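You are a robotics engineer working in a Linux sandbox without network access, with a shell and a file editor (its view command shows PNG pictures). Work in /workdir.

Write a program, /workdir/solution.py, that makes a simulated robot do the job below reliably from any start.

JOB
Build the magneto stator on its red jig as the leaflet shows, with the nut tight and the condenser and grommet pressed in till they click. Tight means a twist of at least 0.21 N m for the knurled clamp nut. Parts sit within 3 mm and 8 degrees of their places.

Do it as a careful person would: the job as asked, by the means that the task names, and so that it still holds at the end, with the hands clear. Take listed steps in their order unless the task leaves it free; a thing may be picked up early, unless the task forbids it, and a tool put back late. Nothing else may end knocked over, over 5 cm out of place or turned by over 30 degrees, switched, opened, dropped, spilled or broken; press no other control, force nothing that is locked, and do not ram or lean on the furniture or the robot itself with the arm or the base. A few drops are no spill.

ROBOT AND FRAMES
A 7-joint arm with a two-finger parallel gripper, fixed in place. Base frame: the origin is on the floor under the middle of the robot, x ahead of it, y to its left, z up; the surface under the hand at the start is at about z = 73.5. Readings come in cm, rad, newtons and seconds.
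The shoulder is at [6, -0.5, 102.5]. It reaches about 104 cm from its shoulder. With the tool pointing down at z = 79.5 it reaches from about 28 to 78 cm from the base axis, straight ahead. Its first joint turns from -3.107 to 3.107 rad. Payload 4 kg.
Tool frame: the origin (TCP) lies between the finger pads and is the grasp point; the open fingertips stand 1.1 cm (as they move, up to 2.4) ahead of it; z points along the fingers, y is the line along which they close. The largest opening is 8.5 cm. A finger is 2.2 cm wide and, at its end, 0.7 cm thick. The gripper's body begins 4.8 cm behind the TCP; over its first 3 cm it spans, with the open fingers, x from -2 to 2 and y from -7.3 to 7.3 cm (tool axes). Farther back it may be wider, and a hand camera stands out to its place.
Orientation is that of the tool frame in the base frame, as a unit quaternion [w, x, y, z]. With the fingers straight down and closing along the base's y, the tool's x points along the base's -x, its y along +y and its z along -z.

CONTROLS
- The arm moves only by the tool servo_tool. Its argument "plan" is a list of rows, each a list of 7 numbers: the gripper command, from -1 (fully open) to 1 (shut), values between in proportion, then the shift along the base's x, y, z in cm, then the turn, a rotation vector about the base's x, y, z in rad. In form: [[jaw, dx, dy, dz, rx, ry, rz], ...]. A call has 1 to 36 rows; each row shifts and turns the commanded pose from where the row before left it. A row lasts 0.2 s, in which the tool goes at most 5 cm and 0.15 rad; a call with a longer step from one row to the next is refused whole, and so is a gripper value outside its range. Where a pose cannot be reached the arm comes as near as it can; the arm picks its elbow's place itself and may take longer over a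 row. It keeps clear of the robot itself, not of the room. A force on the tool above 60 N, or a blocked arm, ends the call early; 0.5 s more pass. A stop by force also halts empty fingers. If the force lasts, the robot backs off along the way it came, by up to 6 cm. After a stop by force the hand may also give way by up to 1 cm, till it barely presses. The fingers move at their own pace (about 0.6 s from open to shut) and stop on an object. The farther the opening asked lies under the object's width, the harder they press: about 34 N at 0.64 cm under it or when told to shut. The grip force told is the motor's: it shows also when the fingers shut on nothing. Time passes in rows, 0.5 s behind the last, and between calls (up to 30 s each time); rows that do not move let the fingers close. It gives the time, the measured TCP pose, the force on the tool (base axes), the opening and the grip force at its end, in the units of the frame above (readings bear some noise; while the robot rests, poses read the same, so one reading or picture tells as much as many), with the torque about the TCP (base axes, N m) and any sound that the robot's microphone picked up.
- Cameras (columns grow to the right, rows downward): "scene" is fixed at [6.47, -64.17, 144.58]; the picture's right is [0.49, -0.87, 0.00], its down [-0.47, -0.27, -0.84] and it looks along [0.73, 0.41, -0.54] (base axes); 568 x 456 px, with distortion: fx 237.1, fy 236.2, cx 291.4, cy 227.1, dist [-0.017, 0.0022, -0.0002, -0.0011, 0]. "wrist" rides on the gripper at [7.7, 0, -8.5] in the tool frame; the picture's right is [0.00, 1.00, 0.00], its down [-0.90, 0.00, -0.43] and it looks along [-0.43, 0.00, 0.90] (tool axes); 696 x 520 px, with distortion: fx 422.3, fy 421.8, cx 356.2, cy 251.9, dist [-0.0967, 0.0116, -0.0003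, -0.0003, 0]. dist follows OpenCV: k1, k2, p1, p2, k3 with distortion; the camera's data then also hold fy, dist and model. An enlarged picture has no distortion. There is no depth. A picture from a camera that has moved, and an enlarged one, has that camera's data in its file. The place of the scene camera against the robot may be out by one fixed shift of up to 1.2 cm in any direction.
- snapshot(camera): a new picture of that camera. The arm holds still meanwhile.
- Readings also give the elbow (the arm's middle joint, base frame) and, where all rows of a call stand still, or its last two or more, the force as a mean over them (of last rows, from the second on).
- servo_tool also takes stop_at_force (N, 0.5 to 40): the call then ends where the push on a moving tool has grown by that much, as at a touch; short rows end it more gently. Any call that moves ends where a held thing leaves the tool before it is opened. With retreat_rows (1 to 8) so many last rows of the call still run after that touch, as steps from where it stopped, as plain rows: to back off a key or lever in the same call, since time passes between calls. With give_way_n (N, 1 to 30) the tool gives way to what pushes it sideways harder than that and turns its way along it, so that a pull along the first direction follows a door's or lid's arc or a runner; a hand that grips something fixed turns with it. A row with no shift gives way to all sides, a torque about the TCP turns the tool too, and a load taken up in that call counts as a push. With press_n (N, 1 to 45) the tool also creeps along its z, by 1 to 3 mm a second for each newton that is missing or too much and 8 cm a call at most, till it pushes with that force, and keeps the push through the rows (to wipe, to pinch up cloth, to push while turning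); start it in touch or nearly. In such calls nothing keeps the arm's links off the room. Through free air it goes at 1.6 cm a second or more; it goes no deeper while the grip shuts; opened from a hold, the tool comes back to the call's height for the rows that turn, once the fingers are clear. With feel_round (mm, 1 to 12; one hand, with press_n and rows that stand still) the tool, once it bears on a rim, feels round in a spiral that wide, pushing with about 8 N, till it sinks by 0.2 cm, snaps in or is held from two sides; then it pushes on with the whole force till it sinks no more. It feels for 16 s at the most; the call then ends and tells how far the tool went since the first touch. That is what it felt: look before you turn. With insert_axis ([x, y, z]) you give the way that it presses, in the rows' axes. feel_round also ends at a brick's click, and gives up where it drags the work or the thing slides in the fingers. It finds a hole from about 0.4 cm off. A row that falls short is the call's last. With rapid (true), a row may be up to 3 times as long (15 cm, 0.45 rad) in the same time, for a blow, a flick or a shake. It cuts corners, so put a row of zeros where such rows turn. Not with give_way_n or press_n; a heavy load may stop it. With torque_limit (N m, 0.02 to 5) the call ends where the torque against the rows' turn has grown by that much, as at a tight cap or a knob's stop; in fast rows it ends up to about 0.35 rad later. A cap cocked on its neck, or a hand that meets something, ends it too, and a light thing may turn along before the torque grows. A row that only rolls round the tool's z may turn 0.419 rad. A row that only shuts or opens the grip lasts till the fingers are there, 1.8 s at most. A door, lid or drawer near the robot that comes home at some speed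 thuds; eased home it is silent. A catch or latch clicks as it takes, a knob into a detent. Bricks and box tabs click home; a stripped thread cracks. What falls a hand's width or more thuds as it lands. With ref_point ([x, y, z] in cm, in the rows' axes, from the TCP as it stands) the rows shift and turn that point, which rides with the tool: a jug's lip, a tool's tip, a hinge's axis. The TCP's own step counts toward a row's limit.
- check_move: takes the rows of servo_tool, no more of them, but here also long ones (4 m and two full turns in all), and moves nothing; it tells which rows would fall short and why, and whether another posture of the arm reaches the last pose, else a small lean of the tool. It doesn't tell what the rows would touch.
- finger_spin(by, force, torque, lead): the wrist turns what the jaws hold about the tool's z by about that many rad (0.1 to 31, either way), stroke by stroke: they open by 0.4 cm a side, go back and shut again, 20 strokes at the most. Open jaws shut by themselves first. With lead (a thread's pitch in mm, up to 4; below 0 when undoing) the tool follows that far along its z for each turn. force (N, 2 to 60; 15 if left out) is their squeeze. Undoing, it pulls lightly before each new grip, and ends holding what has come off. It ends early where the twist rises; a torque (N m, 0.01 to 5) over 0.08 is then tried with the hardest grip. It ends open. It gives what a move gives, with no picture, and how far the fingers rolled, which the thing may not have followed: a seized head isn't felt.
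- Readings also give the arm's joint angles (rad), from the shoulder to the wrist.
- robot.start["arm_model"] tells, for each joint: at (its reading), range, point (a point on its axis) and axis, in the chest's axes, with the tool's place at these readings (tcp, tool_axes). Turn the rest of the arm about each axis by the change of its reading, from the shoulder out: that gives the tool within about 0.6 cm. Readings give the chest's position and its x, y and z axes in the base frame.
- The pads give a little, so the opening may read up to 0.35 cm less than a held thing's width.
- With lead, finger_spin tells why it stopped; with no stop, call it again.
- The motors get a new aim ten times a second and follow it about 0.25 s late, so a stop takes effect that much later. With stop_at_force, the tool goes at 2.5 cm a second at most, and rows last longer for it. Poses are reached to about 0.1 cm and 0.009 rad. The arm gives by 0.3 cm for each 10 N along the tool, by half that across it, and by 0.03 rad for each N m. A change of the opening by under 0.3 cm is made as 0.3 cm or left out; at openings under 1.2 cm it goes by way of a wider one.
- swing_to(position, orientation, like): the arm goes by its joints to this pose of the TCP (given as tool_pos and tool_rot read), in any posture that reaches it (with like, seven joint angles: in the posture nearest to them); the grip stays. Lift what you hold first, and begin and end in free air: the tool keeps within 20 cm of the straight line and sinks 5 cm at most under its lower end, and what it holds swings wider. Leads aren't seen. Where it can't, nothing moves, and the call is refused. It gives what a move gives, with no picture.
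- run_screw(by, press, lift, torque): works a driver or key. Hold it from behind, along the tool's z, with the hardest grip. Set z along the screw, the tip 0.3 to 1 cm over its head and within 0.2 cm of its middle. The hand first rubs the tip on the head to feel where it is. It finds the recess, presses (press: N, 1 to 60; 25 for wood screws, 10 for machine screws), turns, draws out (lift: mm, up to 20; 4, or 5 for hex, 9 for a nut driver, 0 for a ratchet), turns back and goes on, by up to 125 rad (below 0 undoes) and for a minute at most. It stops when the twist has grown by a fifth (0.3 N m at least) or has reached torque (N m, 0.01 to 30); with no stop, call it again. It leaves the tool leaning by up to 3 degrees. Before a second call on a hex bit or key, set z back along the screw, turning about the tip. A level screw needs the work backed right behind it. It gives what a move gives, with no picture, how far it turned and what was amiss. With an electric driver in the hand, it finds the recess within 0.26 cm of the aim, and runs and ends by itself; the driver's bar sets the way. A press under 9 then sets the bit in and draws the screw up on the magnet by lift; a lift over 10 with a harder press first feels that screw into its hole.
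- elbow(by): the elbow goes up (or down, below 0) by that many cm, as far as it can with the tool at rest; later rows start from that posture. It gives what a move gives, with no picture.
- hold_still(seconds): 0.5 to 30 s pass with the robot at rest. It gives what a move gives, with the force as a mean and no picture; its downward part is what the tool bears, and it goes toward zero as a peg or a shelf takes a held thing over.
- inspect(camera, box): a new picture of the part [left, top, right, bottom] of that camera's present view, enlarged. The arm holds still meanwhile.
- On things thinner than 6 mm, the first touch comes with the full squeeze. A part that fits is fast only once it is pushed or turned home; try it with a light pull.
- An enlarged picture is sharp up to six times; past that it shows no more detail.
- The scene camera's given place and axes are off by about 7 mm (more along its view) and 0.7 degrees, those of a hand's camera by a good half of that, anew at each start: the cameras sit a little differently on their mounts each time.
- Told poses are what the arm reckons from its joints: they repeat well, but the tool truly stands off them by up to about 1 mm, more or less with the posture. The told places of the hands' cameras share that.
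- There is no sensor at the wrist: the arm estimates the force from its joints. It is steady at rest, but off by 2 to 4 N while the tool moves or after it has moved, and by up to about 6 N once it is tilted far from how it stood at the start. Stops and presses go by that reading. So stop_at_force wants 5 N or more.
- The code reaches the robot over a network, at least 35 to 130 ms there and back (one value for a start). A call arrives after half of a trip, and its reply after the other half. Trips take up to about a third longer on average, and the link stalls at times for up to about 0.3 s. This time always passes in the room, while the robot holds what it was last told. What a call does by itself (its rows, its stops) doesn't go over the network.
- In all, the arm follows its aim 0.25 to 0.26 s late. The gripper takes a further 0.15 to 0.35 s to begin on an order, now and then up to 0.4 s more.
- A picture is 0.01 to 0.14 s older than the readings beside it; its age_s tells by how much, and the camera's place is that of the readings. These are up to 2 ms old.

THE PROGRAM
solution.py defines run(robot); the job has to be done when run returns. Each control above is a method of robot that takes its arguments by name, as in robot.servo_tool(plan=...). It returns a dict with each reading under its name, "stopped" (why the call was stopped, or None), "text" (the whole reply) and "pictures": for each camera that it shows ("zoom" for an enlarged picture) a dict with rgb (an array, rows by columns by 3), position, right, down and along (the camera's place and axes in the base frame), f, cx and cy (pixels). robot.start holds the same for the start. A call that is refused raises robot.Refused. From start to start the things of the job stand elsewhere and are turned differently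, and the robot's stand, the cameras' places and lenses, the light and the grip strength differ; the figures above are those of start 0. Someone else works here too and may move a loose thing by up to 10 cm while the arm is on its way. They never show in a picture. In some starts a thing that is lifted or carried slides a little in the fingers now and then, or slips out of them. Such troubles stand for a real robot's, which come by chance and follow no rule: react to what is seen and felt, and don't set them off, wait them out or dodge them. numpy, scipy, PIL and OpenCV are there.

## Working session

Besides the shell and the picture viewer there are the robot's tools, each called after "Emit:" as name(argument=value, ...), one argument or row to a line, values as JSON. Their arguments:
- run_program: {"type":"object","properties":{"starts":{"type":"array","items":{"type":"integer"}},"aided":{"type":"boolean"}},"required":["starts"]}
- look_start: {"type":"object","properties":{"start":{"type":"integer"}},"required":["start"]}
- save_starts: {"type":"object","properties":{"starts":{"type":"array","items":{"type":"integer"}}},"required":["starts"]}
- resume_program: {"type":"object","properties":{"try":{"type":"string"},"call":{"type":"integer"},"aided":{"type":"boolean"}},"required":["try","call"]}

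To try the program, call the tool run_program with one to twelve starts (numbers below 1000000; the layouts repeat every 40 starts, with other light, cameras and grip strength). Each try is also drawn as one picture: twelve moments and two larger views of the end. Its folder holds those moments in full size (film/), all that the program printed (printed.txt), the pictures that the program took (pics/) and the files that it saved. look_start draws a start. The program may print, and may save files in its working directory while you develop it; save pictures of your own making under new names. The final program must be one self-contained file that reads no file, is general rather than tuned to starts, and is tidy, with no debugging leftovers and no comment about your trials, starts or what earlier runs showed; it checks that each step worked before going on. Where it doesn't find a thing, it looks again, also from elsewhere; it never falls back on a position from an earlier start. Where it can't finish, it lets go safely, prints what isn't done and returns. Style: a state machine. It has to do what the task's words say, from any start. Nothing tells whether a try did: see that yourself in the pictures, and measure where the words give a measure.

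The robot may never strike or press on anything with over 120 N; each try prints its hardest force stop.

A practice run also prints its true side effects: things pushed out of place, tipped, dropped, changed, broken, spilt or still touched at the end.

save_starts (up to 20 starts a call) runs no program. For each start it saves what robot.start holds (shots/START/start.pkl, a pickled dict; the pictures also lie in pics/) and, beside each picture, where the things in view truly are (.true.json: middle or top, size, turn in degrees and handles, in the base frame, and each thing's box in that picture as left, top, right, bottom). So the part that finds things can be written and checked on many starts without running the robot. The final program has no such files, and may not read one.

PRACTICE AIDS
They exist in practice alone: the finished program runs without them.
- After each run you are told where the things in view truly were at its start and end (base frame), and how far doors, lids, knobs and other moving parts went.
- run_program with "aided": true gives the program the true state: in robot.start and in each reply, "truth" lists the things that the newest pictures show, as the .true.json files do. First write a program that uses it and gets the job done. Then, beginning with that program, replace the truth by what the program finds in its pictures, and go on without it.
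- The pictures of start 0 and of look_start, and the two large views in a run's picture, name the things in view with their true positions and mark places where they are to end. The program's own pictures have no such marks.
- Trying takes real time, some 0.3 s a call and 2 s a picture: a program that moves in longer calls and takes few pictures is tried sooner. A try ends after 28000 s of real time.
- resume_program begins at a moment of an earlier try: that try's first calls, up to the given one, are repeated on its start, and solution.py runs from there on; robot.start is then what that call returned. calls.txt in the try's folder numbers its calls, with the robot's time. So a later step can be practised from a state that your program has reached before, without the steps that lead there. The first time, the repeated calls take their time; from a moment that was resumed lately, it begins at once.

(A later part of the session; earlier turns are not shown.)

```bash
cd /workdir && ls && wc -l src/*.py && cat mk.sh && cat src/70_job.py
```

```text
c1.pkl
c1.py
c2.py
c3.py
c4.py
c5.py
c6.py
c7.py
dev.py
ed.py
ev.sh
flt.py
fm.py
g1.py
g2.py
lg.sh
m1.pkl
m1.py
m2.py
m3.py
m4.py
m5.py
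m6.py
m7.py
m8.py
mk.sh
mont.py
n1.py
n2.py
n3.py
n4.py
n5.py
n6.py
n7.py
p1.py
p2.py
p3.py
p4.py
pics
probes
prog.py
pv.py
q1.py
q10.py
q11.py
q12.py
q13.py
q14.py
q15.py
q16.py
q17.py
q18.py
q19.py
q2.py
q20.py
q21.py
q22.py
q23.py
q24.py
q3.py
q4.py
q5.py
q6.py
q7.py
q8.py
q9.py
rp.py
rs.py
runs
scene0.pkl
scene1.pkl
scene10.pkl
scene11.pkl
scene12.pkl
scene13.pkl
scene2.pkl
scene3.pkl
scene4.pkl
scene5.pkl
scene6.pkl
scene7.pkl
scene8.pkl
scene9.pkl
shape.py
shots
solution.py
solution_026.py
src
src_015
src_022
src_023
src_025
src_026
st.py
start0
t1.py
t2.py
tab.py
v
xlib.py
    13 src/00_head.py
   233 src/10_geo.py
   307 src/20_things.py
   153 src/30_arm.py
   246 src/40_see.py
   548 src/50_find.py
   257 src/60_plan.py
   576 src/70_job.py
  2333 total
#!/bin/bash
cd /workdir; cat src/*.py probes/debug.py > solution.py; [ -n "$1" ] && echo "$1" >> solution.py; python3 -m pyflakes solution.py 2>/dev/null; python3 -c "import ast;ast.parse(open('solution.py').read())"


# ---------------------------------------------------------------- the job

NUT_TWIST, STROKE = 0.3, 2.5
CLICKERS = GROMMET, CONDENSER
SIDESTEPS = np.array([(0, -1), (1, 0), (-1, 0), (0, 1), (1, -1), (-1, -1), (1, 1), (-1, 1)])


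class GiveUp(Exception):
    """The job can't be finished."""


class Setback(Exception):
    """A step went wrong and has to be tried again."""


def red_patches(view, z):
    """Jig poses for the red patches in a view, with how far each is from the jig's size."""
    r, g, b = np.moveaxis(view.smooth + 4, 2, 0)
    red = ((r > 1.55 * g) & (g < 1.45 * b) & (r > 1.4 * b)).astype(np.uint8)
    count, label = cv2.connectedComponents(cv2.morphologyEx(red, cv2.MORPH_CLOSE, np.ones((5, 5))))
    patches = [np.argwhere(label == k)[:, ::-1] for k in range(1, count)]
    boxes = [cv2.minAreaRect(view.ground(uv, z)[:, :2].astype(np.float32)) for uv in patches if len(uv) > 40]
    return [(norm(np.array(sides) - 12), frame((*middle, z + 1.2), EZ * np.radians(angle)))
            for middle, sides, angle in boxes]


class Job:
    """The state machine: each state is a method that returns the next state."""

    def __init__(self, robot):
        self.arm = Arm(robot)
        self.eyes = Eyes(self.arm)
        self.rng = np.random.default_rng(0)
        self.bench = self.overview = self.seat = self.target = None
        self.part = self.grip = self.guess = self.lost_at = None
        self.tries, self.shunned, self.cramped, self.trouble = Counter(), [], [], ''
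        self.reviewed = False

    def run(self):
        state = self.find_jig
        while state:
            try:
                state = state()
            except (Setback, self.arm.robot.Refused, ValueError, cv2.error) as setback:
                self.trouble, state = str(setback), self.recover
            except GiveUp as reason:
                self.trouble, state = str(reason), self.give_up

    def attempt(self, what, most):
        """Counts a try for the present seat; returns how many went before it."""
        self.tries[self.seat, what] += 1
        if self.tries[self.seat, what] > most:
            raise GiveUp(f'too many tries at {what}')
        return self.tries[self.seat, what] - 1

    # ------------------------------------------------------------ moving and looking

    def planner(self, target=None):
        return Planner(self.arm, self.bench, target)

    def held(self):
        return self.grip.part(self.arm.pose)

    def holds(self):
        return self.grip and abs(self.arm.width - self.grip.width + 0.1) < 0.45

    def check_hold(self):
        if self.grip and not self.holds():
            raise Setback('the part has left the fingers')

    def let_go(self, play=0.45):
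        self.part, width, self.grip = self.held(), self.grip.width, None
        self.arm.grip(width + 2 * play)

    def go(self, goal):
        """Travels to the goal, clear of everything."""
        load = apply(inv(self.grip.at), self.grip.kind.model.skin[0][::4]) if self.grip else NOTHING
        poses = self.planner().route(goal, load)
        if poses is None:
            raise Setback('no free way')
        if self.arm.follow(poses) and gap(self.arm.pose, goal)[0] > 0.25:
            self.arm.move(goal)
        self.check_hold()
        off, askew = gap(self.arm.pose, goal)
        if self.arm.stopped or off > 0.4 or askew > 0.06:
            raise Setback('the arm did not arrive')

    def rise(self, height):
        self.arm.move(moved(self.arm.aim, EZ * height), step=2.5)

    def withdraw(self):
        """Draws the held part from under the plate or out of its seat, if need be, and lifts it clear."""
        seat, part = self.target, self.held()
        out = self.bench.way_out(part)
        if out.any():
            self.arm.creep(moved(self.arm.aim, out + 0.3 * unit(out + EZ * norm(out))), 10, 0.3)
        elif seat.engages(part):
            if self.arm.creep(moved(self.arm.aim, -seat.way * (seat.run + 0.5 - seat.short(part))), 25, 0.3):
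                self.check_hold()
                return False
        self.arm.move(moved(self.arm.aim, 3 * EZ), step=1.0)
        self.check_hold()
        return True

    def look(self, point, radius, count=2, distance=24, whim=0.0):
        """Views of the point from several sides; whim makes the choice of sides less regular."""
        self.arm.asked, views, planner = OPEN, [], self.planner()
        for _ in range(count):
            options = planner.outlooks(self.eyes, point, distance)
            costs = [cost + whim * self.rng.random() +
                     sum(12 * max(0.5 - norm(way - unit(v.eye - point)), 0) for v in views)
                     for cost, _, way in options]
            goal = next((options[k][1] for k in np.argsort(costs)[:12] if planner.route(options[k][1])), None)
            if goal is not None:
                self.go(goal)
                views.append(self.eyes.snap(point, radius))
        return views

    def jig_has_shifted(self):
        """Looks whether the jig still stands where it did, and if not, notes its new place."""
        return self.bench.find_shifted_jig(self.look(self.bench.jig.pose[:3, 3], 14, 2, 34), [])

    def refit_grip(self, view):
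        """Measures how the held part sits in the fingers, where it may have slid.

        One view tells little along its rays, so there the likeliest shift is taken: hardly any
        for a part that sits firm, and one up or down for a part that has slid.
        """
        view.width, part = self.grip.width, self.grip.part(view.tool)
        model, about = part.kind.model, moved(view.tool, part.middle - view.tool[:3, 3])
        swing = 1 / max(1, model.radius / 2)
        firm = Fit([view], model, part.pose, 0.3, (),
                   trust(part.pose, about, (0.12, 0.04, 0.05), (0.02, 0.06 * swing, 0.02)))
        slid = Fit([view], model, part.pose, 0.9, (),
                   trust(part.pose, about, (0.4, 0.05, 0.4), (0.04, 0.3 * swing, 0.05)))
        fit = slid if slid.support > firm.support + 0.1 else firm
        if fit.support > 0.55:
            ray, off = unit(part.middle - view.eye), apply(fit.pose, model.middle) - part.middle
            slide = max(norm(cross(off, ray)) - 0.08, 0)
            firmly = ray / np.array([0.06 + slide, 0.06 + slide, 0.035 + 5 * slide]) ** 2
            back = firmly @ off / (firmly @ ray + (4 * model.radius) ** 2)
            self.grip.at = inv(moved(fit.pose, -back * ray)) @ view.tool
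        return fit.support > 0.55

    # ------------------------------------------------------------ getting to know the bench

    def find_jig(self):
        n = self.attempt('finding the jig', 9)
        bearing = (0, -0.6, 0.6)[n % 3] + 0.25 * (n // 3)
        point = np.r_[(self.arm.shoulder + apply(rot_z(bearing), (55 - 5 * (n // 3), 0, 0)))[:2], TABLE_TOP]
        self.arm.asked, self.eyes.mount = OPEN, CAMERA
        self.arm.face_front()
        self.arm.move(self.eyes.viewpoint(point, bearing + 0.2, 46, 0.3))
        self.overview = self.eyes.snap()
        patches = [(miss, pose) for miss, pose in red_patches(self.overview, TABLE_TOP + 3)
                   if norm((pose[:3, 3] - self.arm.shoulder)[:2]) < 75]
        miss, self.guess = min(patches, key=lambda patch: patch[0], default=(9, None))
        return self.calibrate if miss < 3 + n // 3 else self.find_jig

    def calibrate(self):
        jig, arm, eyes, views = self.guess, self.arm, self.eyes, []
        point = jig[:3, 3]
        bearing = np.arctan2(*(point - arm.shoulder)[1::-1])
        for yaw, slant, side in ((0.2, 0.15, -0.24), (0.2, 0.55, 0.24), (1.7, 0.45, 0),
                                 (3.3, 0.15, 0.24), (3.3, 0.4, -0.24)):
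            arm.move(eyes.viewpoint(point, bearing + yaw, 25.5, slant, side))
            views.append(eyes.snap(point, 7.5))
        held = trust(jig, jig, 1, (0.01, 0.01, 0.2))
        poses = [Fit(views, JIG, jig @ rot_z(k * PI / 2), 1.5, held=held).pose for k in range(4)]
        jig = max(poses, key=lambda pose: sum(
            np.log(sample(v.smooth, v.pixels(apply(pose @ TRIANGLE, [[[0, 0, 0]]])))[0, 0, 1] + 20) for v in views))
        arm.move(eyes.viewpoint(apply(jig, (-16, 0, TABLE_Z)), bearing + 1.7, 30, 0.1))
        finger_views = []
        for width in (5.0, 2.0):
            arm.grip(width)
            finger_views.append(eyes.snap(apply(arm.pose, (0, 0, 0.5)), 3.0))
        jig = eyes.calibrate(views, finger_views, jig)
        if Fit(views, JIG, jig, 0.05, held=trust(jig, jig, 0.002, 0.0005)).support < 0.75:
            return self.find_jig
        self.bench = Bench(jig, views)
        return self.survey

    def survey(self):
        """Looks over the whole bench, cell by cell; farther out from the third time on."""
        n, bench, seen = self.attempt('searching the bench', 4), self.bench, []
        xs, ys = ((-15, 1, 17), (27, 9, -9, -27)) if n < 2 else ((-30, -13, 4, 20), range(45, -46, -18))
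        for row, y in enumerate(ys):
            for x in xs[::-1 if row % 2 else 1]:
                point = apply(bench.board, (x, y, BOARD_Z))
                seen += [(view, point) for view in self.look(point, 11.5, 1, 36, n + bool(self.seat))]
        if not self.seat:
            bench.find_leaflet([self.overview] + [v for v, point in seen if apply(inv(bench.leaflet), point)[0] > -9])
        bench.loose = []
        for view, point in seen:
            bench.study([view], point, 12.5, afresh=False)
        return self.choose if self.seat else self.next_seat

    # ------------------------------------------------------------ getting a part

    def next_seat(self):
        seats = self.bench.seats
        self.seat = self.target = next((seat for seat in seats if not seat.filled), None)
        self.shunned, self.cramped, self.lost_at = [], [], None
        if not self.reviewed and self.seat in (None, next((s for s in seats if s.kind is PEG), None)):
            return self.review
        if not self.seat:
            return self.finish
        return self.check if self.seat.tried else self.choose

    def choose(self):
        """Settles on the loose part to fetch next."""
        def merit(part):
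            return (min(part.score / part.kind.model.radius ** 2, 5.5) + 0.5 * part.flips +
                    4 * self.bench.aloft(part.middle) - 0.01 * norm(part.middle - self.arm.pose[:3, 3]) -
                    2 * sum(norm(part.middle - place) < 1 for place in self.cramped))

        right = [part for part in self.bench.loose if part.kind is self.seat.kind]
        if self.lost_at is not None or not right:
            return self.search
        self.part = max(right, key=merit)
        return self.locate

    def search(self):
        """Looks for a missing part: round where it was last, among doubtful finds, then everywhere.

        Everywhere means in turn the bench, the stator and the part's own seat.
        """
        self.attempt('finding it', 30)
        bench, point, self.lost_at = self.bench, self.lost_at, None
        if point is not None:
            point[2] = bench.board[2, 3] + BOARD_Z
            bench.study(self.look(point, 13, 1, 38, 1), point, 14)
            close = bench.seats[0].filled and norm(point - bench.jig.pose[:3, 3]) < 18
            return self.search_stator if close and bench.lacks(self.seat.kind) > 0 else self.choose
        doubtful = [part for part in bench.loose + bench.lumps if part.views < 2 and self.seat.kind in part.rivals
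                    and (part in bench.lumps or bench.lacks(part.kind) < 0)]
        if not doubtful:
            n = self.attempt('searching everywhere', 12)
            return (self.survey, self.search_stator if bench.seats[0].filled else self.survey, self.check)[n % 3]
        part = min(doubtful, key=lambda part: part.score / part.kind.model.radius ** 2)
        part.views = 2
        bench.study(self.look(part.middle, part.kind.model.radius + 3.5), part.middle, part.kind.model.radius + 2)
        return self.choose

    def search_stator(self):
        """Looks on top of the stator, then goes round it, looking under its rim."""
        n, bench = self.attempt('searching the stator', 8), self.bench
        bench.study_stator(self.look(bench.jig.pose[:3, 3] + 2 * EZ, 8, 3, 27, 2 * min(n, 2)))
        for pole in POLES:
            if bench.lacks(self.seat.kind) > 0:
                point = apply(bench.jig.pose @ pole @ rot_z(n * PI / 6), (RIM, 0, BOARD_Z))
                bench.study(self.look(point + 2 * EZ, 7, 1, 27, min(n, 2)), point, 5, afresh=False)
        return self.choose

    def locate(self):
        """Takes a close look at the chosen part and at what lies round it."""
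        n = self.attempt('looking at it', 60)
        kind, point, radius = self.part.kind, self.part.middle, self.part.kind.model.radius + 3
        views = self.look(point, radius + 0.5, 2, 22 + radius * 0.6, min(n / 4, 2))
        found = self.bench.study_stator(views) if self.bench.aloft(point) else self.bench.study(views, point, radius - 1)
        found = [part for part in found if part.kind is kind]
        if not found:
            self.lost_at = point
            return self.choose
        self.part = min(found, key=lambda part: norm(part.middle - point))
        return self.pick if norm(self.part.middle - point) < 2 else self.locate

    def pick(self):
        self.attempt('picking it up', 24)
        arm, part = self.arm, self.part
        planner = self.planner(part)
        choice = planner.pick(part, self.seat if part.kind is self.seat.kind else None, self.shunned)
        if not choice and self.attempt('finding a hold on it', 24) % 2 == 0:
            choice = planner.clutch(part, self.shunned)
        if not choice:
            return self.make_room
        grip, play = choice
        tool = part.pose @ grip.at
        up = -tool[:3, 2] if planner.relief.cellar else unit(EZ - tool[2, 1] * tool[:3, 1])
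        self.shunned.append(tool)
        arm.asked = grip.width + 2 * play
        self.go(moved(tool, 3.2 * up))
        view = self.eyes.snap(part.middle, part.kind.model.radius + 0.8)
        held = trust(part.pose, frame(part.middle), (0.08, 0.08, 0.01), (0.004, 0.004, 0.04))
        fit = Fit([view], part.kind.model, part.pose, 0.3, self.bench.standing()[1:], held)
        if fit.seen > 3 * part.kind.model.radius:
            if fit.support < 0.5 or Part(part.kind, fit.pose).miss(part.pose)[0] > 0.35:
                return self.locate
            part.pose = Part(part.kind, fit.pose).like(part.pose)
        tool = part.pose @ grip.at
        arm.move(moved(tool, 2.2 * up))
        arm.creep(tool, 7, 0.3)
        if gap(arm.pose, tool)[0] > 0.25:
            raise Setback('the fingers met something')
        grip.at = stepped(grip.at, step_between(tool, arm.pose) * (1, 0, 1, 0, 1, 0))
        arm.grip(0)
        if not grip.square and arm.width > 1:
            grip.width = arm.width
        self.grip, self.target = grip, self.seat
        self.bench.loose.remove(part)
        self.check_hold()
        if not self.withdraw():
            return self.insert
        self.shunned.pop()
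        return self.carry

    def make_room(self):
        """Turns to a neighbour that is in the fingers' way, if there is one."""
        n, part = self.attempt('making room to grip it', 12), self.part
        self.cramped.append(part.middle)
        near = [other for other in self.bench.loose if other is not part and
                norm(other.middle - part.middle) < other.kind.model.radius + part.kind.model.radius + 1 + n]
        near = [other for other in near if all(norm(other.middle - place) > 1 for place in self.cramped)]
        if not near or part.kind is not self.seat.kind:
            return self.nudge
        self.part = min(near, key=lambda other: norm(other.middle - part.middle) - other.kind.model.radius)
        return self.locate

    def nudge(self):
        """Drags a part that can't be gripped where it lies out into the open, under the fingertips."""
        arm, part = self.arm, self.part
        plan = self.planner(part).drag(part, self.rng)
        if plan:
            tool, way = plan
            arm.asked = 0
            self.go(moved(tool, 2 * EZ))
            arm.creep(moved(tool, -0.4 * EZ), 5)
            arm.move(moved(arm.aim, way), step=0.25, press_n=6)
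            self.rise(4)
            part.pose = moved(part.pose, way / 2)
        return self.choose

    def carry(self):
        """Takes the held part over its seat if it can go in as it is held."""
        self.attempt('carrying it', 24)
        planner, grip = self.planner(), self.grip
        entry = planner.entry([self.seat], grip) or planner.entry(self.bench.stopovers(grip.kind), grip)
        if not entry:
            return self.set_down
        seat, pose = entry
        self.target = seat
        self.go(moved(pose, EZ * (2.6 if seat.kind in COILS else 1.2) - seat.way * (seat.run + 0.3)) @ grip.at)
        return self.align

    def set_down(self):
        """Puts the held part on a free spot, as near to upright as the grip allows."""
        arm, grip = self.arm, self.grip
        rest = self.planner().rest_pose(grip, self.seat if grip.kind is self.seat.kind else None)
        if not rest:
            raise Setback('no free spot')
        pose, drop = rest
        pose = moved(pose, EZ * drop)
        self.go(moved(pose, 2 * EZ) @ grip.at)
        self.refit_grip(self.eyes.snap(self.held().middle, grip.kind.model.radius + 0.9))
        pose = Part(grip.kind, pose).like(self.held().pose)
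        arm.move(moved(pose, 0.7 * EZ) @ grip.at)
        arm.creep(moved(pose, EZ * (0 if drop > 0.2 else -0.4)) @ grip.at, 5, 0.08)
        self.check_hold()
        return self.leave

    def leave(self):
        """Lets go of a part that is to be picked up again."""
        self.let_go()
        self.rise(4)
        self.bench.loose.append(self.part)
        return self.locate if self.part.kind is self.seat.kind else self.choose

    # ------------------------------------------------------------ building it in

    def align(self):
        """Brings the held part to the mouth of its seat, by views that show them both."""
        arm, bench, seat, grip = self.arm, self.bench, self.target, self.grip
        for n in range(4):
            view = self.eyes.snap(self.held().middle - EZ * (n == 0), max(grip.kind.model.radius, 3.2) + 0.5)
            if not self.refit_grip(view):
                self.withdraw()
                return self.set_down
            load = [grip.part(view.tool).solid]
            if not bench.refit([view], seat.carrier, load) and bench.find_shifted_jig([self.eyes.snap()], load):
                self.rise(3)
                return self.carry
            pose = seat.like(self.held().pose)
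            tool = moved(pose, -seat.way * (seat.run + 0.3)) @ grip.at
            off, askew = gap(arm.aim, tool)
            if n == 0:
                if self.planner().seat_costs(seat, pose, grip.at[None], grip.width, 0, 0.25) == np.inf:
                    self.rise(2)
                    return self.carry if self.attempt('finding room for the fingers', 9) % 2 == 0 else self.set_down
                arm.move(moved(tool, EZ * (arm.aim[2, 3] - tool[2, 3])))
            touched = arm.creep(tool, 7, 0.4)
            self.check_hold()
            if touched:
                raise Setback('the part met something')
            if off < 0.12 and askew < 0.03:
                break
        return self.insert

    def enter(self, spread):
        """Slides the held part into its seat, seeking the way in where it catches; False if none is found."""
        arm, seat = self.arm, self.target
        beyond = 0.25 if seat.kind is NUT or not seat.spare else 0
        end = moved(seat.like(self.held().pose), seat.way * (beyond - seat.spare)) @ self.grip.at
        arm.creep(end, 7, 0.1)
        for aside in spread * SIDESTEPS if seat.kind in COILS else ():
            if self.holds() and not seat.takes(self.held()):
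                aim = moved(end, seat.pose[:3, 1:3] @ aside)
                arm.move(moved(aim, -seat.way * (seat.run + 0.2 - seat.spare)), step=0.5)
                arm.creep(aim, 7, 0.1)
        if self.holds() and not seat.takes(self.held()) and seat.kind not in COILS:
            arm.feel()
            self.check_hold()
            self.refit_grip(self.eyes.snap(self.held().middle, seat.kind.model.radius + 0.9))
        self.check_hold()
        return seat.takes(self.held())

    def insert(self):
        arm, seat = self.arm, self.target
        n, arm.clicked = self.attempt('fitting it' if seat is self.seat else 'standing it in the rack', 9), False
        if not self.enter(0.08 * (1 + n % 3)) and self.withdraw():
            return self.set_down if n % 3 == 2 else self.carry
        if seat is not self.seat:
            return self.leave
        seat.tried = True
        if seat.kind is NUT:
            return self.tighten
        if seat.kind in CLICKERS:
            self.click_home()
        self.let_go(0.3)
        self.rise(4)
        seat.locked = seat.kind in CLICKERS and arm.clicked
        return self.push_coil if seat.kind in COILS else self.check

    def click_home(self):
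        """Presses harder and harder till the part clicks, then eases off."""
        for force in (22, 29, 36, 43):
            if not self.arm.bear_down(force) or self.arm.clicked:
                break
        self.arm.bear_down(8)

    def push_coil(self):
        """Pushes the coil home with a finger on either side of its pole."""
        arm, seat = self.arm, self.seat
        n = self.attempt('pushing it home', 5)
        yaw, arm.asked = np.arctan2(seat.way[1], seat.way[0]), 1.95
        home = seat.middle - seat.way * 1.85 + EZ * (tip(arm.asked) - 0.25)
        start = self.planner().handiest([upright(home - seat.way * (seat.run - 0.6), yaw + a) for a in (0, PI)])
        self.go(moved(start, 2.5 * EZ))
        if arm.creep(start, 7, 0.5):
            raise Setback('the fingers met something')
        arm.creep(moved(start, seat.way * seat.run), 7 + 3 * n, 0.15)
        arm.move(moved(arm.aim, -seat.way * 0.5))
        self.rise(5)
        return self.check

    def press(self):
        """Pushes the part down into its seat with the fingertips."""
        arm, seat = self.arm, self.seat
        n = self.attempt('pressing it in', 4)
        arm.asked = 0
        top = apply(self.part.pose, seat.kind.model.corners)[:, 2].max() + tip(0)
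        tool = self.planner().handiest([upright((*seat.middle[:2], top), yaw) for yaw in np.arange(12) * PI / 6])
        self.go(moved(tool, EZ))
        arm.clicked = seat.locked
        arm.creep(moved(tool, -0.5 * EZ), 6, 0.12)
        if seat.kind in CLICKERS:
            self.click_home()
        else:
            arm.bear_down(8 + 6 * n)
        self.rise(5)
        seat.locked = seat.kind in CLICKERS and arm.clicked
        return self.check

    def tighten(self):
        """Spins the nut down by strokes about the middle of the wrist's range; makes sure it takes the twist."""
        arm, seat, width = self.arm, self.seat, NUT.pinches[0][1]
        self.attempt('tightening it', 4)
        self.grip, lowest = None, seat.middle[2] - 0.35 + tip(width)
        for n in range(26):
            arm.call('finger_spin', by=STROKE, force=20, torque=NUT_TWIST + 0.05, lead=1.25)
            firm, arm.asked = 'twist' in str(arm.stopped), width + 1.4
            if arm.width < 1:
                break
            yaw = yaw_and_lean(arm.pose)[0] + PI + STROKE / 2 - arm.posture(arm.pose)[3]
            arm.move(upright((*seat.middle[:2], max(lowest, arm.pose[2, 3] - 0.06)), yaw))
            if firm or n > 18:
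                arm.grip(0)
                seat.locked = arm.meets_twist(NUT_TWIST)
                arm.grip(width + 1.4)
                if seat.locked:
                    break
        self.rise(5)
        return self.check

    def check(self):
        """Looks whether the part sits in its seat, and if not, what it needs."""
        seat, bench = self.seat, self.bench
        n = self.attempt('checking it', 16)
        for whim in (min(n, 2), 3, 3):
            views = self.look(seat.middle, max(seat.kind.model.radius, 3.5) + 0.5, 2, 24, whim)
            shows = bench.refit(views, seat.carrier, [seat.solid])
            self.part = bench.seated(views, seat)
            if self.part:
                break
            if not shows and self.jig_has_shifted():
                return self.check
        else:
            seat.tried, self.lost_at = False, seat.middle if seat.tried else None
            return self.choose
        short, pushes = seat.short(self.part), self.tries[seat, 'pressing it in']
        if seat.kind in CLICKERS:
            seat.locked |= short < 0.1 and pushes > 1
        home = short < (0.36 if seat.kind.is_wide else 0.22 + 0.04 * pushes)
        if home and (seat.locked or seat.kind not in (NUT, *CLICKERS)):
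            if seat.kind.is_wide:
                seat.pose = moved(self.part.pose, seat.way * short)
            seat.filled, self.reviewed = True, False
            return self.next_seat
        if seat.kind in COILS:
            return self.push_coil
        if seat.kind not in (PLATE, CORE, WASHER, NUT):
            return self.press
        bench.loose.append(self.part)
        seat.tried = False
        return self.pick

    def review(self):
        """Looks the stator over from all round: what no longer sits right is checked again."""
        self.attempt('looking the stator over', 5)
        bench = self.bench
        views = self.look(bench.jig.pose[:3, 3] + 2 * EZ, 8.5, 3, 27)
        if not bench.refit(views, bench.seats[1], []) and self.jig_has_shifted():
            return self.review
        bench.refit(views, bench.seats[0], [])
        for seat in bench.seats:
            if seat.filled and not seat.kind.is_wide and seat.kind is not WASHER:
                part = bench.seated(views, seat)
                seat.filled = bool(part) and seat.short(part) < 0.25
        self.reviewed = True
        return self.next_seat

    # ------------------------------------------------------------ setbacks and endings

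    def recover(self):
        self.attempt(f'getting on after "{self.trouble}"', 10)
        self.attempt('getting on after setbacks', 30)
        if self.holds():
            return self.carry if self.withdraw() else self.insert
        if self.grip:
            self.lost_at, self.grip = self.held().middle, None
            self.seat.tried |= norm((self.lost_at - self.seat.middle)[:2]) < 3
        self.rise(4)
        if not self.seat:
            return self.find_jig if not self.bench else self.next_seat if self.bench.loose else self.survey
        return self.check if self.seat.tried else self.choose

    def give_up(self):
        with suppress(Setback, self.arm.robot.Refused):
            if self.holds() and self.withdraw():
                self.set_down()
        with suppress(self.arm.robot.Refused):
            if self.holds():
                self.arm.creep(moved(self.arm.aim, -20 * EZ), 5, 0.2)
                self.let_go()
            self.rise(8)
        left = [seat.kind.name for seat in self.bench.seats if not seat.filled] if self.bench else ['everything']
        print(f'Stopped: {self.trouble}. Not done: {", ".join(left) or "the last check"}.')

    def finish(self):
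        self.rise(5)
        print('The stator is built.')


def run(robot):
    Job(robot).run()
```

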